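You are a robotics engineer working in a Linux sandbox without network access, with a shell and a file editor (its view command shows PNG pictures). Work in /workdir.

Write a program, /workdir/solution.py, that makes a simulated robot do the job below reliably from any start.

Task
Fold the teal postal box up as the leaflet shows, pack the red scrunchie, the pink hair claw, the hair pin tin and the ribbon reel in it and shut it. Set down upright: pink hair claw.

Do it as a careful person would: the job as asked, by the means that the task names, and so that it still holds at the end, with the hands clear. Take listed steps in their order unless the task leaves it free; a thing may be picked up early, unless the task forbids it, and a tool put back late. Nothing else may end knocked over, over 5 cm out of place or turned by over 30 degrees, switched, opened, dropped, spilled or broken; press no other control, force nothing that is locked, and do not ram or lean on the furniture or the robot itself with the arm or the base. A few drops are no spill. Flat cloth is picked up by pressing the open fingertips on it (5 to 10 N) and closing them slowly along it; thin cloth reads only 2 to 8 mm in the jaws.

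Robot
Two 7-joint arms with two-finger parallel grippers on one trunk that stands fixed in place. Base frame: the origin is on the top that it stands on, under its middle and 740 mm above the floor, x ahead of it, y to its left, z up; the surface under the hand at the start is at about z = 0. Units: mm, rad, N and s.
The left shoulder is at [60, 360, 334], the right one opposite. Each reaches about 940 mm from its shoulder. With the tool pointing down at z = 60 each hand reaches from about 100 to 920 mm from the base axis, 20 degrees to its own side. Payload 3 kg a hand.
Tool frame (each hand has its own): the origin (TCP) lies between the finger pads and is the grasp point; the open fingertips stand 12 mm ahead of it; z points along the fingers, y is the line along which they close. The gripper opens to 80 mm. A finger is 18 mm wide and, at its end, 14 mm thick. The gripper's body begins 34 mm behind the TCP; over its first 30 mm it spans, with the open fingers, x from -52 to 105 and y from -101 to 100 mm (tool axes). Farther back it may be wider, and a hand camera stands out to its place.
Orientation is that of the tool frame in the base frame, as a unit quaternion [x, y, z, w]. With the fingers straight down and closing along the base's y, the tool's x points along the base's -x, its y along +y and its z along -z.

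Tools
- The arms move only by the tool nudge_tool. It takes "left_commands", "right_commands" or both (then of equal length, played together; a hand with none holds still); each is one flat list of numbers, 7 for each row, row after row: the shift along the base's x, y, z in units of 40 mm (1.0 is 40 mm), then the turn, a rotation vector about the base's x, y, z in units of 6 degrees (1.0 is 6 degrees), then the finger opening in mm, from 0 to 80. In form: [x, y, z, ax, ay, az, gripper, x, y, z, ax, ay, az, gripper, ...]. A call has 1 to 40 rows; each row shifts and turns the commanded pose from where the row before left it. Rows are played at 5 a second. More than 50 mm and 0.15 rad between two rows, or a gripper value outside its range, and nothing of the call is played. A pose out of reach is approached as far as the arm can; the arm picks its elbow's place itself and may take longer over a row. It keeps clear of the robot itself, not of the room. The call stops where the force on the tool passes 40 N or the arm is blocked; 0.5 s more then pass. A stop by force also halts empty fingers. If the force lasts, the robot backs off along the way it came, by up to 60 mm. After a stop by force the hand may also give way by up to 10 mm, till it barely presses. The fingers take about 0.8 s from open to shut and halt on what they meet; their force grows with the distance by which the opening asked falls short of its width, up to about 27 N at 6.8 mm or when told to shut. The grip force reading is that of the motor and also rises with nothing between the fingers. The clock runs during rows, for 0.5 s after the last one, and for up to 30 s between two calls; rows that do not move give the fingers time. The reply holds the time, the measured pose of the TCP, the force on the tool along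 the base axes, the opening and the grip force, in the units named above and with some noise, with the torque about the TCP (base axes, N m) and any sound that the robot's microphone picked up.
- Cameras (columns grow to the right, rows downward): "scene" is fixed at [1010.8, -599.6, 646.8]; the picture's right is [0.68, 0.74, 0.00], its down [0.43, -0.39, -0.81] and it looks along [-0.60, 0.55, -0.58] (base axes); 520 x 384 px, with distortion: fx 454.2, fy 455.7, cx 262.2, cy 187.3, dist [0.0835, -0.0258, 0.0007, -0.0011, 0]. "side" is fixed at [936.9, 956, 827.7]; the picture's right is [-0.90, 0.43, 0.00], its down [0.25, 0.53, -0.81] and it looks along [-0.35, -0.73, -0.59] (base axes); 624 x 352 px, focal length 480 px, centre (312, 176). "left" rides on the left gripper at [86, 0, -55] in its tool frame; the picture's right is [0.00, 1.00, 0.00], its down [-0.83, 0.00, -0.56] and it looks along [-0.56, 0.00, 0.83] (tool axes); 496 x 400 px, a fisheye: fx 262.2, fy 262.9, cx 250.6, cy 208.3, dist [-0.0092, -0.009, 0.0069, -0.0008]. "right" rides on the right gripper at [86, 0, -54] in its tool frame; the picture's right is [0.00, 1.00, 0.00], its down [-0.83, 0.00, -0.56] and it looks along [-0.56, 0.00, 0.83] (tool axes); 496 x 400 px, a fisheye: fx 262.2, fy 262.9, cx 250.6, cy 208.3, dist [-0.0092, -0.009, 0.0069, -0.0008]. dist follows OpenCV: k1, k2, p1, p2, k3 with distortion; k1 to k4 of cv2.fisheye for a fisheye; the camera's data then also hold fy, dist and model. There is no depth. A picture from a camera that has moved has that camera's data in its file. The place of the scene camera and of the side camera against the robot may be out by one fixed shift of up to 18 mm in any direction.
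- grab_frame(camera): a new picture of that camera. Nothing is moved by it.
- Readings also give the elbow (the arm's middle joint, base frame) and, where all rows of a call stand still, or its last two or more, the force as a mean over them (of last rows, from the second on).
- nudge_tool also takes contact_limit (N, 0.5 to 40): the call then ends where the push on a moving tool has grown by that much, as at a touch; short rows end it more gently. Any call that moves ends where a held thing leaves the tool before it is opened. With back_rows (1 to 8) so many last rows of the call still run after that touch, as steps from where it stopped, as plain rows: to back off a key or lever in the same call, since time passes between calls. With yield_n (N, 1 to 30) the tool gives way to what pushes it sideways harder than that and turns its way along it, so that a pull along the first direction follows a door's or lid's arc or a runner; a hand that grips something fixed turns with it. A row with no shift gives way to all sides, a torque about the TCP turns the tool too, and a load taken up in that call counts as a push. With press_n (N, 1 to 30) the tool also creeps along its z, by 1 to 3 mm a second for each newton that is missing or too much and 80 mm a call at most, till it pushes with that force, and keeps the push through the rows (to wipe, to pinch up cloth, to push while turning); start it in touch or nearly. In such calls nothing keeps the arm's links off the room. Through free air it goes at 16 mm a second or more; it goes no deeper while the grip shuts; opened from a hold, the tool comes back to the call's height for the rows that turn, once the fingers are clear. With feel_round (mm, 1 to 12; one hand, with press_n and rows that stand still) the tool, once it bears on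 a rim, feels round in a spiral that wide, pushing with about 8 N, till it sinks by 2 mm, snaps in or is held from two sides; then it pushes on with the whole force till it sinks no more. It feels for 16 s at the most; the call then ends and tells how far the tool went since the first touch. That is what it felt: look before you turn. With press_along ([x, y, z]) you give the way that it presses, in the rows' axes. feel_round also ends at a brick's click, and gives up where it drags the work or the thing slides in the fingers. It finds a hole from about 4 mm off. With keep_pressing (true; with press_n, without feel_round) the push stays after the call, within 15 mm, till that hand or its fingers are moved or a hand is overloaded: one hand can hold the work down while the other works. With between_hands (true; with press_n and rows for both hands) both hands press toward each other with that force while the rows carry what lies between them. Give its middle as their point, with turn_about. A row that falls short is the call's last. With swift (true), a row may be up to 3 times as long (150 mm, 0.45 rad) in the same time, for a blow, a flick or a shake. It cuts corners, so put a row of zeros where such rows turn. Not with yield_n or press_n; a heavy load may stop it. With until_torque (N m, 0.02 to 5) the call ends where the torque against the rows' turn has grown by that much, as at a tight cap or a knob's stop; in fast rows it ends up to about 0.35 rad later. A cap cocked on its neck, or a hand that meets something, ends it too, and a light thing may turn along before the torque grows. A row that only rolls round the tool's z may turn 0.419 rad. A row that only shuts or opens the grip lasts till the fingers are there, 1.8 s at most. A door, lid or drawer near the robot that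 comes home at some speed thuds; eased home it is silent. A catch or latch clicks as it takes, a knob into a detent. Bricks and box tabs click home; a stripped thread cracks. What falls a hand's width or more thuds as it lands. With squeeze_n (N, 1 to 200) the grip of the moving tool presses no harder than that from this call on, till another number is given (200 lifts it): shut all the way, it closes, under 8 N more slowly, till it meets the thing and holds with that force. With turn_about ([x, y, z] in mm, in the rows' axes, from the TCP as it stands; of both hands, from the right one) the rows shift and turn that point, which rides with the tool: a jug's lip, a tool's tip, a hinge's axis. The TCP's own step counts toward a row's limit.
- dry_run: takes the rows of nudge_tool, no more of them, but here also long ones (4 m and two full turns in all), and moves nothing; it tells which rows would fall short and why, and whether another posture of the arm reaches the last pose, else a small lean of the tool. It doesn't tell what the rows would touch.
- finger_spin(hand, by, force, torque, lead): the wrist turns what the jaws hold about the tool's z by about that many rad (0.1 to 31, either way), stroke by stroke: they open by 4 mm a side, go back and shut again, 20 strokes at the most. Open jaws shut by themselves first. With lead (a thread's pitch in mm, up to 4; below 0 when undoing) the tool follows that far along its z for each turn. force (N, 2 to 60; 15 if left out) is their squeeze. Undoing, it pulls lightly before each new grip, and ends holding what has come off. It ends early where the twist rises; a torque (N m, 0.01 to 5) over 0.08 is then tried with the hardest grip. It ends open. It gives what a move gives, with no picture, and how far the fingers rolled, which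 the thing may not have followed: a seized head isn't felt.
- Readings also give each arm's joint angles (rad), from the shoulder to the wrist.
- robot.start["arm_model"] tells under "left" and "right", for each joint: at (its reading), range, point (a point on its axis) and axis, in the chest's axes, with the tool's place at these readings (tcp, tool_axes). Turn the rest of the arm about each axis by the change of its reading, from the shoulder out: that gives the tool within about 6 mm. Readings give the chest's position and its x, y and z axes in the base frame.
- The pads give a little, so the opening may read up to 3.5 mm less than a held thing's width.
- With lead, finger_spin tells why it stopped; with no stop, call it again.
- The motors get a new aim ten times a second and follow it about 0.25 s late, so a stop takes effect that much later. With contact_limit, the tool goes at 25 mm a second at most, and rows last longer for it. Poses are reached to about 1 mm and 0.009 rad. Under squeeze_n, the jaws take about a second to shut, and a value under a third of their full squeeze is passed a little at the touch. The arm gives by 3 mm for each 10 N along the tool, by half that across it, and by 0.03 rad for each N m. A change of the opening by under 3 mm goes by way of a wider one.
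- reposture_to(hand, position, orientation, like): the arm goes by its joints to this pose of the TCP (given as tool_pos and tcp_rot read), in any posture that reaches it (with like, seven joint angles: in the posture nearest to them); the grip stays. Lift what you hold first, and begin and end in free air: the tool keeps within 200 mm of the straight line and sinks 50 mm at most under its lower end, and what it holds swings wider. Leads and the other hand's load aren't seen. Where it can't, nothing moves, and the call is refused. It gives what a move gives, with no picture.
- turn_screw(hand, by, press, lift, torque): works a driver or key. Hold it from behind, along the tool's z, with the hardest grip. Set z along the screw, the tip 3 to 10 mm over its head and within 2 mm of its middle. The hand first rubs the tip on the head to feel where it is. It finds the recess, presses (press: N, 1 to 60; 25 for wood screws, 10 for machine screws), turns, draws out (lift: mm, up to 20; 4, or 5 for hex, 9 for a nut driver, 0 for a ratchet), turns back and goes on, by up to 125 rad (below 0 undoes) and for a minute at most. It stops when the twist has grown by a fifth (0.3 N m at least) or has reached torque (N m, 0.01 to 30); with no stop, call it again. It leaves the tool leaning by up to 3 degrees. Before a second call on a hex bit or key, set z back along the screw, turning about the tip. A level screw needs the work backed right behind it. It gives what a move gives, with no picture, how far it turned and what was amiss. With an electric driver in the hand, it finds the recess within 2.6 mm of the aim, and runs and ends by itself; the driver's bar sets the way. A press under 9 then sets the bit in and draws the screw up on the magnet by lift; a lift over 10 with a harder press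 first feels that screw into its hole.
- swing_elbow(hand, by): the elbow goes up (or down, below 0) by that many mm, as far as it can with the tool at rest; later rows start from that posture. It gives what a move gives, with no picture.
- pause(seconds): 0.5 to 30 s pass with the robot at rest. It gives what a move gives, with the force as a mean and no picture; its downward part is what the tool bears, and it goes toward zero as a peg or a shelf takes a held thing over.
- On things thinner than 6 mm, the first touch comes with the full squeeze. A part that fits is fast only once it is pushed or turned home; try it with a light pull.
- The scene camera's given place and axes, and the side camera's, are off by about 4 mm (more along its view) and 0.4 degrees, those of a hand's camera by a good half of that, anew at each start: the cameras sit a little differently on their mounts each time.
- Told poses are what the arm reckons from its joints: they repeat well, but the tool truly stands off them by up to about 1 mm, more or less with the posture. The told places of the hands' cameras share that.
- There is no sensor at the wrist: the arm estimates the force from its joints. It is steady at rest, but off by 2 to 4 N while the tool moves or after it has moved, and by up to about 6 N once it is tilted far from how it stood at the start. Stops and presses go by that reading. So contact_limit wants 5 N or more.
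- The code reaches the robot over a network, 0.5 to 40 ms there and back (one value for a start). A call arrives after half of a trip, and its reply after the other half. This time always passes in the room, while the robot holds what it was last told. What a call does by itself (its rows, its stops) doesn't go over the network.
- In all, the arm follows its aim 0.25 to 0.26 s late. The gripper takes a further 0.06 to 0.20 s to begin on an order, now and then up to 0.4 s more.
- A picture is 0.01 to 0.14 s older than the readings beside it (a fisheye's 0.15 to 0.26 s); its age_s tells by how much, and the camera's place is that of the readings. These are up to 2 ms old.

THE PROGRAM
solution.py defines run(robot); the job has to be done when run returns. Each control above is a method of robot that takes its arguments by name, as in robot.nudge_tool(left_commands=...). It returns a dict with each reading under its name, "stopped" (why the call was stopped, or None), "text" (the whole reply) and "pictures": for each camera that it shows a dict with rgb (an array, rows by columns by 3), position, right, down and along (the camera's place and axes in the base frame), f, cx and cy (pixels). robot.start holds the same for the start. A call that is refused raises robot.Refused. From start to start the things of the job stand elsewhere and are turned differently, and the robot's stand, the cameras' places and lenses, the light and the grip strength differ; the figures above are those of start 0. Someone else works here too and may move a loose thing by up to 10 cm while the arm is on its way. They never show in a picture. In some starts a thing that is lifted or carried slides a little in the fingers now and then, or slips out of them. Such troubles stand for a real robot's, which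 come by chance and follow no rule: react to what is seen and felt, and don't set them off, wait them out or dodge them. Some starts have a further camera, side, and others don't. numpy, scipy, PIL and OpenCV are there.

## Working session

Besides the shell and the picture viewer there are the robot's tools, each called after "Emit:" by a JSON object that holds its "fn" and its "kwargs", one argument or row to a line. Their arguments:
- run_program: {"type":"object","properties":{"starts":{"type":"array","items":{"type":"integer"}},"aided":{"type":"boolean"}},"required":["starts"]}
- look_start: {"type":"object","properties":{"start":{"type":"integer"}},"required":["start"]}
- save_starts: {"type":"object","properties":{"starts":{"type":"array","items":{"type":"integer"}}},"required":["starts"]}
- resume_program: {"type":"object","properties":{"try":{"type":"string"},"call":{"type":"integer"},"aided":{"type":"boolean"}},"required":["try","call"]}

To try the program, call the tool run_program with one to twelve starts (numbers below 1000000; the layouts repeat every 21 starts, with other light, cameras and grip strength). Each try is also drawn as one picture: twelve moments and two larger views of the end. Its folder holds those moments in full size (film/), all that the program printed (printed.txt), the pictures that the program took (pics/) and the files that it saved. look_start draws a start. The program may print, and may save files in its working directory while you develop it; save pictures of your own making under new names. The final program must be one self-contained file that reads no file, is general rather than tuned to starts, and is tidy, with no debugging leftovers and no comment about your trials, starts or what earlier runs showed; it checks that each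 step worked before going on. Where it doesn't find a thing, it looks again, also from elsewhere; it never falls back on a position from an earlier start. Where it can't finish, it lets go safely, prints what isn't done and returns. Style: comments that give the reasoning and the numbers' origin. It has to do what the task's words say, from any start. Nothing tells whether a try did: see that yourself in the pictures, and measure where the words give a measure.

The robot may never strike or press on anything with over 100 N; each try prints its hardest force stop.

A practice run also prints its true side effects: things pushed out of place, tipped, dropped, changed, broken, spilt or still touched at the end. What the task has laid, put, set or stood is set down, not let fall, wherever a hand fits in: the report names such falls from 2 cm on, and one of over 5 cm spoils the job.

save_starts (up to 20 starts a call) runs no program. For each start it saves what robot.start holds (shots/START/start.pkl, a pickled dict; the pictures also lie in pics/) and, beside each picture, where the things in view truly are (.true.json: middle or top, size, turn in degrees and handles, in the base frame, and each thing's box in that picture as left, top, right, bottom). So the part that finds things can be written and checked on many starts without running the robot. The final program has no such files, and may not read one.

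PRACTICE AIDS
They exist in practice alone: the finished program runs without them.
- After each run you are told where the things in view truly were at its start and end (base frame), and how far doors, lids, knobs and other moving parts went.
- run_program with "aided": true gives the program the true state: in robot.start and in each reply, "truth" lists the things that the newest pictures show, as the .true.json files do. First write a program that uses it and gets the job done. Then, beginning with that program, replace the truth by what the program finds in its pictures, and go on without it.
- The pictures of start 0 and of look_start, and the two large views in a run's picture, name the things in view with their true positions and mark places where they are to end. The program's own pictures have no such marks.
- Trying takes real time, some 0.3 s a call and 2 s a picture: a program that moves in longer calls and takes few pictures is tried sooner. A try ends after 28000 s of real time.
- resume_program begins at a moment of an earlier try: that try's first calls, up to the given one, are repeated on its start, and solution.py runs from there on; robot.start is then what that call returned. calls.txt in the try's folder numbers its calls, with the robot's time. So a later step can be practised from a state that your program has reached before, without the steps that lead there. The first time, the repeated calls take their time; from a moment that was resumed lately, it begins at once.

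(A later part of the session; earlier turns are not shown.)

```bash
cd /workdir && cat src/50_fold.py
```

```text
# A crease keeps about 0.6 of the angle at which it was held for ten seconds, so each is bent well past its goal.
DWELL = 10
WALL_PINCH = 5  # an opening that holds the 9.5 mm front wall with 15 N; the full squeeze skews its rim


class Folder(Bench):
    """The leaflet's steps. Numbers are in box axes; spins and leans keep the hands clear of the walls and each other."""

    def holder(self, u, v, spin, tilt=0):
        """Open fingers on the board, tilted toward the camera's side. Two points keep the blank from turning."""
        return self.box.pose((u, v, 0), spin, -tilt * level(spin)[:2], MAX_OPENING)

    def hold(self, hand, pose, force=20, brace=(0, 0, 0)):
        """Holds the board down. The brace takes up the arm's give against the push that is to come."""
        self.arms.move(hand, pose.tips_at(15), pose.tips_at(BOARD + 2.5))
        self.arms.press(hand, 7, settle=3)
        down = self.arms.aim[hand]
        self.arms.press(hand, force, -UP, down, down, down, down.but(self.box.way(brace)), step=2, settle=2)
        self.arms.holding[hand] = force

    def lift_edge(self, hand, crease, out, length, spin, final=45, push=17):
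        """Starts a flat panel up. No finger fits under it, so one pushes on its edge, toward the crease, and rises."""
        arms, box = self.arms, self.box
        out = np.array(out, float)
        start = box.pose(crease + out * (length + 4), spin, lead=-out)

        def ray(angle):
            return box.way(out * cos(angle) + UP * sin(angle))

        # The edge is 3 mm high and poses are good to 1 mm, so the table's height is felt first.
        arms.move(hand, start.tips_at(25), start.tips_at(3), free=True)
        arms.move(hand, start.tips_at(-1.2), step=0.6, settle=1)
        table = arms.measured(hand).height()
        if table < -0.4:
            # The fingers have come down beside the table. To pass over its edge, they aim higher by their error.
            table = 0.6 + arms.aim[hand].height() - table
        for attempt in range(4):
            heights = (6, 3.5, 2, 1.2, 0.7) if attempt else (2, 2, 1.2, 0.7)
            arms.move(hand, *[start.tips_at(table + z) for z in heights], step=12)
            idle = arms.force(hand)
            arms.press(hand, 9, -ray(0), settle=3)
            arms.press(hand, push, -ray(0), settle=3)
            if (start.tcp - arms.aim[hand].tcp) @ ray(0) > 22:  # twice the gap and the arms' give together
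                raise Halted("the board has slid away")
            # Friction alone lifts the first few degrees, and the finger slips least when it rises slowly.
            rise = [arms.aim[hand].but(length * (ray(angle) - ray(0)))
                    for angle in (2, 4, 6.5, 9, *np.linspace(13, final, 6))]
            arms.press(hand, push, -ray(15), *rise, settle=1)
            held = (arms.force(hand) - idle) @ ray(0) > 3
            arms.move(hand, start.tips_at(30), step=15, free=True)
            # The long panels are stiffer and lag on the finger, so they are lifted twice.
            if held and (attempt or length < 45):
                break
        arms.move(hand, start.tips_at(75), settle=1)

    def arc(self, crease, out, length, angles, spin, lean, bite=10):
        """Poses in which the shut fingers bear on a panel's outer face, bite mm from its edge."""
        out = np.array(out, float)
        shaft = -self.box.pose((0, 0, 0), spin, lean).axes[:, 2] @ self.box.axes
        shaft = unit(out * (shaft @ out) + UP * shaft[2])
        poses = []
        for angle in angles:
            along, normal = out * cos(angle) + UP * sin(angle), out * sin(angle) - UP * cos(angle)
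            # At first the panel's edge slides up the finger; past the finger's own slope, its tip is on the face.
            point = crease + along * length + normal * BOARD / 2 - bite * (shaft if shaft @ normal < 0 else along)
            poses.append(self.box.pose(point, spin, lean, lead=-out - 0.3 * UP))
        return poses

    def raise_side(self, side):
        arms, name = self.arms, ("side", side)
        # An arm that comes from the near side takes the near part; the hands' poses are then mirrored end for end.
        way = -1 if self.box.skew == BACK else 1
        hand, holder = (self.box.front_hand, self.box.lid_hand)[::side * way]
        out, v = np.array([side, 0.0, 0.0]), way * (-15 if side == FAR else 10)
        hold = self.holder(-75, 10 * way, -50 * way, 15) if side == FAR else self.holder(56, -30 * way, 180 * way, 10)
        if side == NEAR:
            arms.hover({holder: self.box.pose((100, -100 * way, 0), 180 * way)})
            arms.hover({hand: self.box.pose((-130, 100 * way, 0), -180 * way)})
        way *= side
        arms.hover({hand: self.box.pose((130 * side, v, 0), 180 * way), holder: hold})
        self.angles.setdefault(name, 0)
        self.glance(hand, name)
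        self.hold(holder, hold, brace=(0 if side == FAR else -4, 0, 0))
        if self.angles[name] < 18:
            self.lift_edge(hand, (SIDE_U * side, v, 0), out, WALL, 180 * way)
            self.angles[name] = 24
            self.glance(hand, name, within=25)
        crease, spin, lean = np.array([SIDE_U * side, -80 * way, BOARD / 2]), 160 * way, (0, -10 * way)
        beside = self.box.pose(crease + out * (WALL + 4.5) + UP * 7, spin, lean, lead=-out - 0.3 * UP)
        arms.move(hand, beside.but(UP * 45), beside.but(UP * 13), free=True)
        arms.move(hand, beside, *self.arc(crease, out, WALL, np.linspace(20, 140, 17), spin, lean), step=12)
        arms.press(hand, 12, self.box.way(-0.6 * out - 0.8 * UP))
        self.robot.pause(seconds=DWELL)
        back = self.arc(crease, out, WALL, (120, 100, 80, 68), spin, lean)
        arms.move(hand, *back, back[-1].tips_at(70), step=20, free=True)
        self.angles[name] = 88
        self.look(hand, name)
        return self.angles[name] > 76

    def along_box(self, end):
        """The spin, with the fingers closing along v, that leaves the wrist of this end's hand room to turn."""
        return -180 * end if self.box.skew == end else 0

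    def fold_ear(self, hand, side, end):
        """Pinches an ear from above and swings it in round its upright crease. Returns whether it was in the grip."""
        arms, box = self.arms, self.box

        def grip(angle, opening):
            middle = np.array([94 * side, EAR_V * end, 25]) + 47 * np.array([-side * sin(angle), end * cos(angle), 0])
            lean = (side * np.interp(angle, (90, 150), (0, 6)), 0)
            return box.pose(middle, self.along_box(end) - end * side * (90 - angle), lean, opening)

        final = 148  # then the inner finger meets the side wall
        first = self.angles.get(("ear", side, end)) or 18
        astride = grip(first, 70).but(box.u * side * (18 if first == 18 else 0))
        arms.hover({hand: astride}, height=68)
        arms.move(hand, astride, astride.but(opening=26), grip(first, 26), grip(first, 0), step=20)
        arms.move(hand, *[grip(angle, 0) for angle in np.linspace(first, final, 20)[1:]], settle=5)
        pinched = 1.5 < arms.width(hand) < 9
        if end == BACK:
            self.robot.pause(seconds=DWELL)
        arms.move(hand, *[grip(angle, 0) for angle in np.linspace(final, 85, 10)[1:]],
                  grip(85, 30), grip(85, 30).tips_at(68), free=True)
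        self.angles["ear", side, end] = 85 if pinched else 0
        return pinched

    def fold_ears(self, end):
        arms = self.arms
        hand, holder = (self.box.lid_hand, self.box.front_hand)[::end]
        hold = self.holder(0, -175, 90) if end == BACK else self.holder(0, 190, -90)
        arms.hover({hand: self.box.pose((93, 139 * end, 0), self.along_box(end) - 72 * end),
                    holder: kept_off(ARM_FEET[holder], hold.but(-self.box.v * end * 100))})
        arms.hover({holder: hold})
        self.glance(hand)
        self.hold(holder, hold, 16)
        names = [("ear", side, end) for side in (FAR, NEAR)]
        for name in names:
            if self.angles.get(name, 0) < 60:
                self.fold_ear(hand, *name[1:])
        self.look(hand, *names)
        return all(self.angles[name] > 60 for name in names)

    def jaw(self, v, z, lean, opening):
        """The front hand astride the front wall, over the far tab; (v, z) is the tip of the inner finger's pad."""
        box = self.box
        pose = box.pose((0, 0, 0), 180, (0, -lean), opening)
        inner = pose.tip_corners().mean(0) + box.way([0, cos(lean), sin(lean)]) * opening / 2
        return pose.but(box.place((51, v, z)) - inner)

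    def follow(self, path, **options):
        self.arms.move(self.box.front_hand, *[self.jaw(*point) for point in path], **options)

    def roll_front(self):
        """Raises the front wall and rolls the inner wall over the ears, until its tabs click into their slots."""
        arms, hand, holder = self.arms, self.box.front_hand, self.box.lid_hand
        hold = self.holder(-8, 72, 0)
        arms.hover({hand: self.box.pose((51, -220, 0), 180)})
        arms.hover({holder: hold})
        self.glance(hand)
        self.hold(holder, hold, brace=(-2, -2, 0))
        if self.angles.get("front", 0) < 10:
            self.lift_edge(hand, (51, -149, 0), (0, -1, 0), 53.5, 180, final=50, push=15)
            self.angles.update(front=2, rim=10, inner=10)
            self.glance(hand, "inner", within=25)
            if 2 * self.angles["front"] + self.angles["rim"] + self.angles["inner"] < 14:
                return False
        self.angles.update(front=45, rim=40, inner=50)  # as they spring back if the step is broken off
        # The outer finger gets under the raised edge and sweeps the panels up; the fingers open as it goes.
        self.follow([(-221, 1.5, 0, 0)], free=True)
        self.follow([(-211.5, 3, 0, 0), (-206.5, 14, 0, 0), (-198.5, 32, 0, 0), (-180, 50, 0, 0),
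                     (-160, 60, 0, 0), (-135, 66, 0, 20), (-122, 67, 5, 35), (-110, 68, 10, 50), (-88, 67, 20, 60)], step=12)
        self.follow([(-70, 68, 25, 52), (-52, 68, 28, 56), (-55, 65, 27, 54)], step=6)
        self.square_sides()
        self.follow([(-54.5, 58, 22, 50), (-56, 46, 15, 46.5), (-58, 35, 5, 42.5), (-63, 24, 0, 37)], step=5, settle=1)
        loose = arms.aim[holder].but(opening=70)
        arms.move(holder, loose.but(UP * 8), loose.tips_at(66), step=8, free=True)
        hold = self.holder(0, 75, -90).but(opening=70)
        arms.hover({holder: hold}, height=60)
        self.hold(holder, hold, 15)
        self.follow([(-71, 16, 0, 29), (-79, 14, 0, 21)], step=4, settle=1)
        if not self.seat_tabs():
            raise Halted("the tabs did not click")
        self.angles.update({name: 90 for name in ("front", "rim", "inner", ("side", FAR), ("side", NEAR),
                                                  ("ear", FAR, FRONT), ("ear", NEAR, FRONT))})
        arms.hover({holder: arms.aim[holder].but(self.box.v * 100)}, height=62)
        loose = arms.aim[hand].but(opening=30)
        arms.move(hand, loose, loose.tips_at(70), free=True)
        return True

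    def grip_front(self, box, aside=0):
        """The front hand astride the finished front wall, shifted and leant toward the near side by aside."""
        return box.pose((-30 - aside, -93.1, 28), 0 if self.box.skew == BACK else 180, (-aside, 0), 40)

    def release_front(self):
        """Lets the front wall go. A pinch works its rim up by a millimetre, so the palm presses that home again."""
        arms, hand = self.arms, self.box.front_hand
        loose = arms.aim[hand].but(opening=18)
        if not loose.lean.any():
            arms.move(hand, loose, loose, loose.tips_at(10), step=10)
            arms.press(hand, 25, settle=10)
        arms.move(hand, loose, loose.but(opening=30), loose.but(opening=30).tips_at(80), step=15, free=True)

    def tow(self, goal):
        """Draws the box by its front wall to a place, unless it is there."""
        arms, box, hand = self.arms, self.box, self.box.front_hand
        if box.near(goal, 12, 4):
            return True
        grip = self.grip_front(box)
        arms.hover({hand: grip, box.lid_hand: self.parked(box.lid_hand)}, self.headroom())
        arms.move(hand, grip, grip.but(opening=WALL_PINCH), settle=4, step=15)
        arms.move(hand, self.grip_front(goal).but(opening=WALL_PINCH), step=15, settle=1)
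        self.box = goal
        self.release_front()
        self.look(hand if box.skew == FRONT else box.lid_hand, v=100)
        return False

    def square_sides(self):
        """Presses on the back ears and draws them together, which sets the sides upright for the inner wall."""
        arms, hand = self.arms, self.box.lid_hand
        ears = self.box.pose((0, 92.5, 56), -90, opening=MAX_OPENING)
        arms.hover({hand: ears}, height=66)
        arms.move(hand, ears, ears.tips_at(53), step=10, settle=1)
        arms.press(hand, 12)
        on = arms.aim[hand]
        arms.move(hand, *[on.but(-UP * 1.3 * i, opening=MAX_OPENING - 4 * i) for i in range(1, 5)], settle=1)
        arms.press(hand, 14)

    def seat_tabs(self):
        arms, hand = self.arms, self.box.front_hand
        double_wall = 9.5
        self.follow([(-93.2 + (arms.width(hand) - double_wall) / 2, 12, 0, 0)], settle=3)
        # The tabs drag on the bottom. Nodding the shut hand walks them along until the two walls lie together.
        for _ in range(6):
            v = -93.2 + (arms.width(hand) - double_wall) / 2
            if arms.width(hand) < double_wall + 1:
                break
            for lean in (7, -2):
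                self.follow([(v, 12, lean / 2, 0), (v, 12, lean, 0)])
        self.follow([(v, 12, 0, 0)])
        # With a light grip the fingers slide down until the palm is on the rim, and rock on it until both click.
        arms.move(hand, arms.measured(hand), settle=1, squeeze_n=9)
        arms.press(hand, 20)
        arms.press(hand, 30)
        for _ in range(9):
            self.rock_palm()
            if arms.clicks >= 2:
                break
        # The pinch holds the tabs a little beyond their slots; let go, they sink the last millimetre.
        arms.move(hand, arms.aim[hand].but(UP * 3, opening=16), squeeze_n=200, settle=3)
        arms.press(hand, 30)
        self.rock_palm()
        arms.move(hand, arms.aim[hand].but(UP * 24), step=8, free=True, settle=1)
        return arms.clicks > 0

    def rock_palm(self):
        """Tips the front hand by 4 degrees either way along the rim, about its palm, 34 mm behind the TCP."""
        hand, across = self.box.front_hand, self.box.u
        down = self.arms.aim[hand]
        self.arms.press(hand, 30, -UP, *[Pose(down.tcp - across * 34 * sin(lean), down.spin, down.lean + across[:2] * lean,
                                              down.opening) for lean in 4 * sin(np.arange(30, 361, 30))], settle=1)

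    def fold_over(self, hand, name, crease, out, length, spin, lean, final):
        """Folds a wing or the flap over the lid to the final angle, provided that its edge is already raised."""
        arms = self.arms
        self.angles[name] = 24
        self.glance(hand, name, within=25)
        if self.angles[name] < 10:
            return
        box, out = self.box, np.array(out, float)

        def ray(angle):
            return box.way(out * cos(angle) + UP * sin(angle))

        start = box.pose(crease + out * (length + 6), spin, lean, lead=-out - 0.3 * UP)
        arms.move(hand, start.tips_at(55), start.tips_at(25), start.tips_at(3), step=15, free=True, settle=1)
        arms.press(hand, 10, -ray(0), settle=6)
        rise = [arms.aim[hand].but(length * (ray(angle) - ray(20))) for angle in np.linspace(20, 70, 8)[1:]]
        arms.press(hand, 10, -ray(10), *rise, settle=1)
        arms.move(hand, *self.arc(crease, out, length, np.linspace(90, final, 10), spin, lean), step=12, settle=2)
        self.robot.pause(seconds=DWELL)
        back = self.arc(crease, out, length, np.linspace(final, final / 2, 5)[1:], spin, lean)
        arms.move(hand, *back, back[-1].tips_at(70), step=20, free=True)
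        self.angles[name] = 0.6 * final

    def fold_wing(self, side):
        arms, box, name = self.arms, self.box, ("wing", side)
        way = -1 if box.skew == FRONT else 1  # as for the sides
        far_hand, near_hand = (box.lid_hand, box.front_hand)[::way]
        hand, holder = (far_hand, near_hand)[::side]
        spin = -180 * way if side == FAR else 0
        middle = 235 if way > 0 else 215  # of the wing, or short of it where the lid lies at the end of the arms' reach
        # The holder stands as near as the wrists allow: by the lid's other crease, the whole lid would tip up.
        hold = self.holder(-39 * side, middle - 14 * side * way, 0 if side == FAR else -180 * way, 22)
        goals = {hand: box.pose((125 * side, middle, 0), spin), holder: hold}
        arms.hover({far_hand: goals[far_hand]})
        arms.hover({near_hand: goals[near_hand].but(-box.v * 100 * way)}, height=65)
        arms.hover({near_hand: goals[near_hand]}, height=65)
        self.angles.setdefault(name, 0)
        self.glance(hand, name)
        self.hold(holder, hold, 25, brace=(0 if side == FAR else -3, 0, 0))
        if self.angles[name] < 18:
            self.lift_edge(hand, (WING_U * side, middle - 7 * side * way, 0), (side, 0, 0), WING, spin, push=14)
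        # An arm from the near side has its wrist close to the leaflet and can lean out only a little.
        lean = (12, 10 * way) if side == FAR else (-4 if box.skew else -12, 0)
        crease = (WING_U * side, 247 + 41 * side * way, BOARD / 2)
        self.fold_over(hand, name, crease, (side, 0, 0), WING, spin, lean, 161)
        arms.hover({near_hand: arms.aim[near_hand].but(-box.v * 150 * way)}, height=65)
        self.look(far_hand, name, v=160)
        return self.angles[name] > 86

    def fold_flap(self):
        arms, box = self.arms, self.box
        hand, holder = box.lid_hand, box.front_hand
        hold = self.holder(-8, 200, 90, 10)
        arms.hover({hand: box.pose((30, 380, 0), -90), holder: hold.but(-box.v * 150)})
        arms.hover({holder: hold})
        self.angles.setdefault("flap", 0)
        self.glance(hand, "flap")
        self.hold(holder, hold)
        if self.angles["flap"] < 18:
            self.lift_edge(hand, (30, FLAP_V, 0), (0, 1, 0), FLAP, -90, push=13)
        # The flap is left short of upright: it is its spring against the front wall that keeps the lid down.
        self.fold_over(hand, "flap", (-40, FLAP_V, BOARD / 2), (0, 1, 0), FLAP, -90, (0, 20), 135)
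        arms.hover({holder: arms.aim[holder].but(-box.v * 200)}, height=65)
        self.look(hand, "flap", v=200)
        return self.angles["flap"] > 70

    def behind_lid(self, angles):
        """Poses in which the open fingers push on the lid's outside, while it and the back wall turn as one."""
        lean = 20 if self.box.skew == BACK else 30  # close to its own foot the wrist cannot bend back further
        return [pose.but(opening=60) for pose in
                self.arc((0, BACK_V, BOARD / 2), (0, 1, 0), 228, angles, -90, (0, lean), bite=20)]

    def push_lid_up(self):
        arms, hand = self.arms, self.box.lid_hand
        start = self.behind_lid([20])[0].but(self.box.v * 25)
        arms.hover({hand: start.but(self.box.v * 20)}, height=OVER_LID)
        arms.raise_elbow(hand, 0.55)  # else it would swing right round the shoulder as the arm reaches out
        arms.move(hand, start, *self.behind_lid(range(20, 111, 5)), step=25)

    def crimp_ear(self, side):
        """Squeezes a back ear against its side wall. One that rests short of 88 degrees jams the back wall."""
        arms, hand = self.arms, self.box.lid_hand

        def jaws(angle, play):
            # The outer finger runs along the side wall, the inner one round the crease, 38 mm from it. The lean
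            # keeps the wrist off the hand that holds the front wall.
            inner, outer = SIDE_U - BOARD / 2 - 38 * sin(angle), SIDE_U + BOARD / 2 + play
            return self.box.pose((side * (inner + outer) / 2, EAR_V + FINGER_WIDTH / 2 + 38 * cos(angle), 24), -90,
                                 (0, 17), outer - inner)

        arms.hover({hand: jaws(55, 8)}, height=68)
        arms.move(hand, *[jaws(angle, 8) for angle in range(55, 150, 10)], jaws(155, 4), jaws(162, 0), step=15, settle=10)
        arms.move(hand, *[jaws(angle, 8) for angle in range(155, 70, -10)], jaws(75, 8).tips_at(68), free=True)
        self.angles["ear", side, BACK] = 93

    def raise_back(self):
        """Lifts the lid by its flap until it stays off the table, then pushes it and the back wall upright."""
        arms, box = self.arms, self.box
        hand, holder = box.lid_hand, box.front_hand

        def on_flap(angle, opening):
            # The lid and the wall are drawn straight; with slack, the lid's crease would bend instead of the wall's.
            pose = box.pose((0, 0, 0), 0 if box.skew == FRONT else -180, (0, -8 - 0.65 * angle), opening)
            crease = (20, BACK_V, BOARD / 2) + (FLAP_V - BACK_V - 1) * np.array([0, cos(angle), sin(angle)])
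            return pose.but(box.place(crease) - 16 * pose.axes[:, 2] - pose.tip_corners().mean(0))

        grip = self.grip_front(box, aside=25 if box.skew == BACK else 0)
        arms.hover({holder: grip, hand: self.parked(hand)}, self.headroom())
        arms.move(holder, grip, grip.but(opening=WALL_PINCH), settle=1, step=15)
        if "back" not in self.angles:
            for side in (NEAR, FAR):
                self.crimp_ear(side)
            self.angles.update(back=0, lid=0)
        slope = self.angles["back"] + 0.8 * self.angles["lid"]
        if slope < 22:
            arms.hover({hand: on_flap(slope, 50)}, height=on_flap(slope, 50).height() + 45)
            arms.move(hand, on_flap(slope, 50), on_flap(slope, 0), step=15, settle=1)
            self.angles.update(back=15, lid=8)
            arms.move(hand, *[on_flap(angle, 0) for angle in np.linspace(slope, 68, 15)[1:]], step=15)
            self.robot.pause(seconds=DWELL)
            loose = on_flap(23, 50)
            arms.move(hand, *[on_flap(angle, 0) for angle in range(63, 22, -5)], loose,
                      loose.but(-50 * loose.axes[:, 2]), step=25, free=True)
        self.push_lid_up()
        self.angles.update(back=40, lid=15)
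        self.robot.pause(seconds=DWELL)
        # The lid is let sink back again: upright it would be in the way of the hand that packs.
        arms.move(hand, *self.behind_lid(range(105, 34, -5)), self.parked(hand), step=25, free=True)
        self.release_front()
        self.look(holder, "back")
        return self.angles["back"] > 25

    def on_lid(self, angle):
        """The open fingers on the lid when it points this way (180 is shut), with the back wall upright."""
        along, normal = np.array([0, cos(angle), sin(angle)]), np.array([0, sin(angle), -cos(angle)])
        # Toward the end they slide back, to leave room for the hand that tucks the flap.
        reach, lean = np.interp(angle, (125, 160), (158, 136)), np.interp(angle, (120, 180), (30, 18))
        point = (0, BACK_V, LID_V - BACK_V + BOARD / 2) + reach * along + normal * BOARD / 2
        return self.box.pose(point, -90, (0, lean), 60, lead=-normal)

    def shut(self):
        arms, box = self.arms, self.box
        hand, other = box.lid_hand, box.front_hand

        def at_front(v, z):
            # The hand leans away from the other one as far as its camera stays clear of the table.
            return box.pose((0, v, z), 90, (0, -np.interp(z, (44, 68), (37, 45))), 60, lead=(0, 1, 0))

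        # The front hand first keeps the box from sliding, then tucks the flap in behind the front wall.
        self.park()
        arms.hover({other: at_front(-112, 50)})
        arms.move(other, at_front(-112, 50), at_front(-99, 44), step=12)
        self.push_lid_up()
        self.angles.update(back=52, lid=57)  # as they spring back unless the flap holds them
        arms.move(hand, *[self.on_lid(angle) for angle in (125, 135, 145, 155, 162, 166)], step=12)
        try:
            arms.move(other, at_front(-110, 50), at_front(-110, 68), at_front(-81, 68), step=4)
            arms.move(hand, self.on_lid(170.5), step=2)
        finally:
            arms.move(other, at_front(-135, 68), step=10)  # lifted from under the lid, it would bend the flap back
        # The lid stays down only once it has been pressed right home, a little past level.
        arms.move(hand, self.on_lid(179), step=3)
        arms.press(hand, 13, settle=10)
        self.robot.pause(seconds=DWELL)
        arms.move(hand, arms.aim[hand].but(UP * 20), step=5, free=True)
        return self.is_shut()

    def is_shut(self):
        """Seen from behind the box, a lid that stands open by 3 degrees hides the table beyond the front wall."""
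        hand = self.box.lid_hand
        # Beside the shut lid, the sides show only their brown cut edges, as if they leant in by 2 degrees.
        shut = {**self.angles, "back": 90, "lid": 90, ("side", FAR): 92, ("side", NEAR): 92}
        behind = self.view_box(hand, -90, v=300)
        if search_angle(behind, self.box, shut, "lid", range(0, 91, 2)) > 45:
            self.angles = shut
        self.look(hand, v=0)
        return search_angle(behind, self.box, shut, "lid", range(0, 91, 2)) > 85
```

```bash
cd /workdir && cat src/10_model.py src/40_bench.py
```

```text
# The blank, measured on overhead pictures. Box axes: origin under the middle of the bottom, v toward the lid,
# u across and away from the robot. The creases lie in the middle of the 3 mm board.
BOARD = 3.0
SIDE_U, WALL = 91.6, 49.7
EAR_V = 93.3
FRONT_V, BACK_V, LID_V = -96.5, 96.6, 145.8
WING_U, WING = 87.2, 41.3
FLAP_V, FLAP = 328.6, 41.0
FAR, NEAR = 1, -1
BACK, FRONT = 1, -1


def blank_panels():
    """Each panel as (parent, a point of its crease, the way from the crease into it, points round its outline)."""
    def mirrored(*half):
        return [*half, *[(-u, v) for u, v in half[::-1]]]

    table = {
        "bottom": (None, (0, 0), (0, 1), mirrored((SIDE_U, FRONT_V), (SIDE_U, BACK_V))),
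        "front": ("bottom", (0, FRONT_V), (0, -1), mirrored((SIDE_U, FRONT_V), (SIDE_U, -145.5))),
        "rim": ("front", (0, -145.5), (0, -1), mirrored((89, -145.5), (89, -152.3))),
        "inner": ("rim", (0, -152.3), (0, -1),
                  mirrored((89, -152.3), (85.7, -201), (68, -201), (66, -203.8), (35, -203.8), (33, -201))),
        "back": ("bottom", (0, BACK_V), (0, 1), mirrored((SIDE_U, BACK_V), (SIDE_U, LID_V))),
        "lid": ("back", (0, LID_V), (0, 1), mirrored((WING_U, LID_V), (WING_U, FLAP_V))),
        "flap": ("lid", (0, FLAP_V), (0, 1), mirrored((82, FLAP_V), (71, 370.2))),
    }
    for side in (FAR, NEAR):
        for name, parent, crease, out, outline in (
                (("side", side), "bottom", (SIDE_U, 0), (1, 0),
                 [(SIDE_U, -EAR_V), (140.9, -EAR_V), (140.9, EAR_V), (SIDE_U, EAR_V)]),
                (("ear", side, FRONT), ("side", side), (0, -EAR_V), (0, -1),
                 [(94.3, -EAR_V), (139, -EAR_V), (139, -134), (130, -154.5), (94.3, -154.5)]),
                (("ear", side, BACK), ("side", side), (0, EAR_V), (0, 1),
                 [(94.3, EAR_V), (139, EAR_V), (139, 128), (130, 148.5), (94.3, 148.5)]),
                (("wing", side), "lid", (WING_U, 0), (1, 0),
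                 [(WING_U, 152.5), (103, 161), (119, 177), (128.3, 197), (128.3, 306.5), (WING_U, 322.5)])):
            table[name] = (parent, *[np.multiply(x, (side, 1)) for x in (crease, out, outline)])
    panels = {}
    for name, (parent, crease, out, outline) in table.items():
        corners = np.c_[outline, np.full(len(outline), BOARD / 2)]
        points = [np.linspace(a, b, int(np.linalg.norm(b - a) / 4) + 1, endpoint=False)
                  for a, b in zip(corners, np.roll(corners, -1, 0))]
        panels[name] = (parent, np.array([*crease, BOARD / 2]), np.array([*out, 0.0]), np.vstack(points))
    return panels


PANELS = blank_panels()


def folded(angles):
    """The outline and the normal of each panel, in box axes, with the creases at these angles."""
    placed, shapes = {None: (np.eye(3), np.zeros(3))}, []
    for name, (parent, crease, out, outline) in PANELS.items():
        axes, shift = placed[parent]
        fold = turn(np.cross(out, UP), angles.get(name, 0.0))
        axes, shift = placed[name] = axes @ fold, shift + axes @ (crease - fold @ crease)
        shapes.append((outline @ axes.T + shift, axes[:, 2]))
    return shapes


class Frame:
    """A place and a heading on the table. v is the heading's left."""

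    def __init__(self, centre, heading):
        self.origin = np.array([centre[0], centre[1], 0.0])
        self.heading = float(heading)
        self.axes = turn(UP, heading)
        self.u, self.v = self.axes.T[:2]

    def way(self, direction):
        return np.asarray(direction, float) @ self.axes.T

    def place(self, point):
        return self.origin + self.way(point)

    def local(self, point):
        return (np.asarray(point, float) - self.origin) @ self.axes

    def toward(self, goal, shares):
        """The frames at these shares of the straight way to the goal."""
        return [type(self)(self.origin + t * (goal.origin - self.origin),
                           self.heading + t * wrap(goal.heading - self.heading)) for t in shares]

    def near(self, other, distance, degrees):
        return np.linalg.norm(self.origin - other.origin) < distance and abs(wrap(self.heading - other.heading)) < degrees


class BoxFrame(Frame):
    """Box axes. With the lid to the robot's right they are mirrored, and the two hands swap their parts."""

    def __init__(self, centre, heading):
        super().__init__(centre, heading)
        self.mirror = 1 if self.v[1] > 0 else -1
        self.axes = self.axes * (self.mirror, 1, 1)
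        self.u = self.axes[:, 0]
        self.front_hand, self.lid_hand = ("right", "left")[::self.mirror]
        # Where the robot stands askew, one arm reaches the box from the near side and the other from this end of it.
        self.skew = int(np.clip(round(bearing(self.u) * self.mirror / 50), FRONT, BACK))

    def pose(self, point, spin=0, lean=(0, 0), opening=0, lead=None):
        """A pose given in box axes. The point is the middle of the fingertips at the height of their lowest
        corner or, with lead, the corner or edge that leads in that direction."""
        pose = Pose((0, 0, 0), bearing(self.u) + self.mirror * spin, self.way([*lean, 0]), opening)
        corners = pose.tip_corners()
        if lead is None:
            at = np.r_[corners.mean(0)[:2], corners[:, 2].min()]
        else:
            reach = corners @ self.way(lead)
            at = corners[reach > reach.max() - 0.5].mean(0)
        return pose.but(self.place(point) - at)


GOOD_FIT = 0.5  # the share of the silhouette that must lie on edges
ATTEMPTS = 8
NEAREST_WORK = 400  # nearer to the robot, the two arms are in each other's way
OVER_LID = 245


def patch(u_from, u_to, v_from, v_to):
    """Points 10 mm apart that cover a rectangle."""
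    return np.mgrid[u_from:u_to + 1:10, v_from:v_to + 1:10, 0:1].reshape(3, -1).T


class Bench:
    """Knows where the box and the leaflet are, keeps that up to date, and moves them about the table."""

    def __init__(self, robot):
        self.robot = robot
        self.arms = Arms(robot)
        self.mounts = {hand: np.zeros(6) for hand in HANDS}
        self.box = self.leaflet = self.goods = self.taken = None
        self.angles = {}

    def view(self, hand):
        return View(self.robot.grab_frame(camera=hand)["pictures"][hand], self.mounts[hand])

    def look_round(self, shift=0):
        """Four pictures of the whole table, from well above the leaflet."""
        views = []
        for x, y, z, spin in ((330, 200, 540, 0), (520, 260, 520, -90)):
            self.arms.hover({hand: Pose.for_camera((x + shift, sign * (y + shift), z), sign * spin, 34)
                             for hand, sign in zip(HANDS, (1, -1))}, height=320)
            views += [self.view(hand) for hand in HANDS]
        return views

    def survey(self):
        """Finds the blank and the leaflet, and maps what else stands on the table."""
        for shift in (0, 70, -40):
            views = self.look_round(shift)
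            box, _, shares = fit_box(views, search_box(views, {}, range(0, 360, 4)), {}, list(self.mounts.values()))
            self.leaflet = find_leaflet(views)
            self.goods = self.goods or self.leaflet and find_goods(views, self.leaflet)
            found = {"the flat box": max(shares) > GOOD_FIT, "the leaflet": self.leaflet, "the goods": self.goods}
            if all(found.values()):
                break
        else:
            raise Unfinished("not found: " + ", ".join(what for what in found if not found[what]))
        self.box = box
        free = (sum(sample(view.wood.astype(np.float32), view.project(GRID)) for view in views) > 0.5).astype(np.uint8)
        for outline, _ in folded({}):
            cv2.fillPoly(free, [np.round(cells(box.place(outline))).astype(np.int32)], 1)
        # Gaps under 35 mm are glare on the wood's grain or the rim of the blank.
        self.taken = 1.0 - cv2.morphologyEx(free, cv2.MORPH_CLOSE, np.ones((7, 7)))

    def covered(self, frame, points):
        """How many of these points, given in the frame, are not on free table."""
        return sample(self.taken, cells(frame.place(points))).sum()

    def spin_of(self, hand):
        """The hand's spin in box axes."""
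        return (self.arms.aim[hand].spin - bearing(self.box.u)) * self.box.mirror

    def headroom(self):
        """How high the fingertips must pass over the box."""
        return OVER_LID if "back" in self.angles else 85

    def parked(self, hand):
        """A pose at the hand's own end of the blank, out of the other's way and view."""
        box, end = self.box, FRONT if hand == self.box.front_hand else BACK
        # Askew, the arm on the near side waits across the box, since its own end lies under its shoulder; the
        # other arm then needs 70 mm more to stay clear of it.
        u, out = {0: (20, 320), end: (220, 320), -end: (-20, 390)}[box.skew]
        pose = box.pose((u, 50 + out * end, 130), self.spin_of(hand), opening=self.arms.aim[hand].opening)
        return kept_off(ARM_FEET[hand], pose) if box.origin[0] > NEAREST_WORK - 50 else self.aside(hand)

    def park(self):
        self.arms.hover({hand: self.parked(hand) for hand in HANDS}, self.headroom())

    def aside(self, hand):
        """A pose high on the hand's own side, which leaves the middle of the table to the other."""
        return Pose((430, 4 / 3 * ARM_FEET[hand][1], 400), self.arms.aim[hand].spin, opening=MAX_OPENING)

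    def view_box(self, hand, spin, v=40, height=250):
        """A picture from above the box; a lean of 12 degrees brings the edge behind the camera into it."""
        other = HANDS[hand == "left"]
        eye = self.box.pose((0, v, height), spin, 12 * level(spin)[:2], MAX_OPENING)
        with suppress(OutOfReach):  # a picture from a little short of the place will do
            self.arms.hover({hand: eye, other: self.parked(other)}, self.headroom())
        for each in HANDS:
            self.arms.raise_elbow(each)
        return self.view(hand)

    def measure(self, view, names, *guesses, up_to=120):
        """Fits the box from these first guesses, with a search for the named creases, and keeps the best good fit."""
        fits = []
        for box in guesses:
            angles = dict(self.angles)
            if names:
                box = fit_box([view], box, angles, loose=names)[0]
            for name in names:
                angles[name] = search_angle(view, box, angles, name, range(0, up_to + 1, 4))
            fits.append(fit_box([view], box, angles))
        box, angles, (share,) = max(fits, key=lambda fit: fit[2])
        if share > GOOD_FIT:
            self.box, self.angles = box, angles
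        return share > GOOD_FIT

    def look(self, hand, *names, v=40):
        """Measures the box from above, wherever it is by now; if need be from higher up and with the other hand."""
        if self.box.origin[0] < NEAREST_WORK - 50 and not self.angles:
            return self.survey()
        for eye, height in ((hand, 250), (hand, 400), (HANDS[hand == "left"], 330)):
            view = self.view_box(eye, self.spin_of(eye), v, height)
            headings = self.box.heading + np.arange(-40, 41, 4)
            if self.measure(view, names, self.box, search_box([view], self.angles, headings, self.box)):
                return view if eye == hand else self.view_box(hand, self.spin_of(hand), v)
        raise Unfinished("the box was lost from sight")

    def glance(self, hand, *names, within=12):
        """Measures the box from where the hand is, and breaks the step off if it has been moved."""
        before, up_to = self.box, int(sum(self.angles[name] for name in names)) + 40
        if not self.measure(self.view(hand), names, before, up_to=up_to) or not self.box.near(before, within, 20):
            raise Halted("the box is not where it was")

    def calibrate(self):
        """A camera's error turns with the hand while the blank lies still, so three spins of each tell it."""
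        box = self.box
        views = [self.view_box(hand, spin) for hand, spins in ((box.lid_hand, (0, -180, -90)),
                                                               (box.front_hand, (0, 90, 180))) for spin in spins]
        self.box, _, shares = fit_box(views, box, {}, list(self.mounts.values()))
        return min(shares) > GOOD_FIT

    def let_go(self):
        """Loosens whatever the fingers pinch, lifts both hands, one that holds the board last, and parts them."""
        arms = self.arms
        order = sorted(HANDS, key=lambda hand: arms.holding.pop(hand, 0))
        for hand in order:
            loose = arms.measured(hand).but(opening=min(max(arms.width(hand), 0) + 14, MAX_OPENING))
            with suppress(Halted, self.robot.Refused):
                arms.move(hand, loose.but(UP * 2), loose.but(UP * 6), loose.above(80),
                          clear_of_robot(hand, loose.above(100)), step=15, free=True)
        if self.box and np.linalg.norm(arms.aim["left"].tcp - arms.aim["right"].tcp) < 300:
            with suppress(Halted, self.robot.Refused):
                arms.hover({hand: kept_off(ARM_FEET[hand], arms.aim[hand].but(self.box.v * 110 * end))
                            for hand, end in ((self.box.front_hand, FRONT), (self.box.lid_hand, BACK))})

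    def insist(self, what, step, *arguments):
        """Runs a step until it reports that it worked; after a stop the hands let go and the box is found anew."""
        broken_off = False
        for _ in range(ATTEMPTS):
            try:
                if broken_off:
                    self.look(self.box.front_hand)
                    self.park()
                broken_off = False
                if step(*arguments):
                    return
            except Halted as reason:
                print(f"{what}: {reason}")
                broken_off = True
                self.let_go()
        raise Unfinished(f"{what} did not work")

    def drag(self, goal, spots, z=BOARD):
        """Slides the box by pressing on it; spots gives each hand's point and spin in box axes.

        One corner of the shut fingers, trailing the wrist, takes the board along with about 5 % of slip, where a
        flat fingertip judders.
        """
        arms, box = self.arms, self.box
        extra = 1.05 if len(spots) == 1 else 1.2  # two hands lose some of the way to the arms' give
        frames = box.toward(goal, np.linspace(0, extra, 5))
        paths = {}
        for hand, (u, v, spin) in spots.items():
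            way = bearing(box.local(goal.place((u, v, 0))) - (u, v, 0))
            start = box.pose((u, v, z), spin, 20 * level(way - wrap(way - spin - 45, 90))[:2], lead=-UP)
            paths[hand] = [start.but(frame.place((u, v, 0)) - box.place((u, v, 0))) for frame in frames]
        arms.hover({hand: path[0] for hand, path in paths.items()}, height=z + 80)
        arms.play({hand: [path[0].tips_at(z + 12), path[0].tips_at(z + 2.5)] for hand, path in paths.items()})
        for hand in paths:
            arms.press(hand, 10, settle=6)
        arms.play({hand: [pose.but(z=arms.aim[hand].tcp[2]) for pose in path] for hand, path in paths.items()},
                  step=12, settle=1, press_n=10, press_along=[0, 0, -1])

    def work_place(self):
        """Where to fold, and where to put the leaflet meanwhile if it stands there (else None).

        The hands need 240 mm between the leaflet's foot and the middle of the bottom, and free table from 245 mm
        before that middle to 400 mm after it.
        """
        needed = patch(-170, 90, -245, 405)
        heading = self.box.heading + wrap(self.leaflet.heading + 90 - self.box.heading, 180)
        places = [BoxFrame(self.leaflet.place((along, -LEAFLET_HALF[1] - 240, 0)), heading)
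                  for along in range(-200, 201, 5)]
        place = min(places, key=lambda p: 10 * self.covered(p, needed) + abs(p.place((0, 85, 0))[1]))
        if place.origin[0] > NEAREST_WORK:
            return place, None
        # The leaflet faces the robot from the wall, whose window sill overhangs the table's last 40 mm.
        side, wall = self.box.mirror, max(x for x in range(500, 830, 5) if self.covered(
            Frame((x, 0), 0), patch(0, 0, -400, 400)) < 40)
        stands = [Frame((wall - 285, -y * side), 90 + 90 * side) for y in range(330, 531, 10)]
        stand = min(stands, key=lambda s: 10 * self.covered(s, patch(-220, 220, -20, 130)) - abs(s.origin[1]))
        return BoxFrame((wall - 300, side * max(50, 480 - abs(stand.origin[1]))), 90 - 90 * side), stand

    def lid_place(self, place):
        """Rolling the front wall frees some table. Drawn into it, the box has its lid in reach of both hands;
        where the robot stands askew, that takes all the room there is."""
        places = {way: BoxFrame(place.place((0, -way, 0)), place.heading) for way in range(80, 161 if place.skew else 81, 5)}
        return places[min(places, key=lambda way: 10 * self.covered(places[way], patch(-100, 60, -105, -85)) - way)]

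    def bring_blank(self, goal):
        """Drags the blank to the work place; from close by the robot, one hand pulls it out by its far side."""
        for _ in range(5):
            box = self.box
            if box.near(goal, 8, 2):
                return True
            if not box.near(goal, 200, 180):
                self.arms.hover({box.lid_hand: self.aside(box.lid_hand)})
                self.drag(BoxFrame(goal.place((-35, 0, 0)), box.heading), {box.front_hand: (120, 0, 180)})
                self.survey()
            else:
                self.drag(goal, {box.front_hand: (0, -50, 90), box.lid_hand: (-20, 260, -90)})
                self.box = goal
                self.look(box.front_hand)
        return False

    def carry_leaflet(self, goal):
        """Pinches the leaflet by its top edge and carries it just above the table."""
        arms, hand = self.arms, self.box.front_hand
        sign = 1 if hand == "left" else -1

        def grip(frame, up, opening, lift=0):
            # The hand leans with the card, so that the pads lie flat on it.
            slope = frame.way((0, cos(60), sin(60)))
            return Pose(frame.place(LEAFLET_TOP) + up * slope + lift * UP,
                        wrap(frame.heading + 45 * sign, 180) - 45 * sign, 30 * frame.v, opening)

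        for _ in range(ATTEMPTS):
            start = self.leaflet
            other = HANDS[hand == "left"]
            arms.hover({other: self.aside(other), hand: grip(start, 20, 60)}, height=285)
            try:
                arms.move(hand, grip(start, 20, 60), grip(start, -15, 60), grip(start, -15, 0), step=15, settle=2)
                frames = start.toward(goal, np.linspace(0, 1, 30))
                arms.move(hand, grip(start, -15, 0, 10), step=4, carrying=True)
                arms.move(hand, *[grip(frame, -15, 0, 10) for frame in frames], carrying=True)
                arms.move(hand, grip(goal, -15, 0), step=3, settle=1)
            except Halted as reason:
                print(f"carrying the leaflet: {reason}")
            loose = arms.aim[hand].but(opening=60)
            arms.move(hand, loose, loose.but(-35 * loose.axes[:, 2]), step=15, free=True)
            self.leaflet = find_leaflet(self.look_round()) or find_leaflet(self.look_round(70))
            if not self.leaflet:
                break
            if self.leaflet.near(goal, 20, 6):
                return True
        raise Unfinished("the leaflet could not be put in its place")
```

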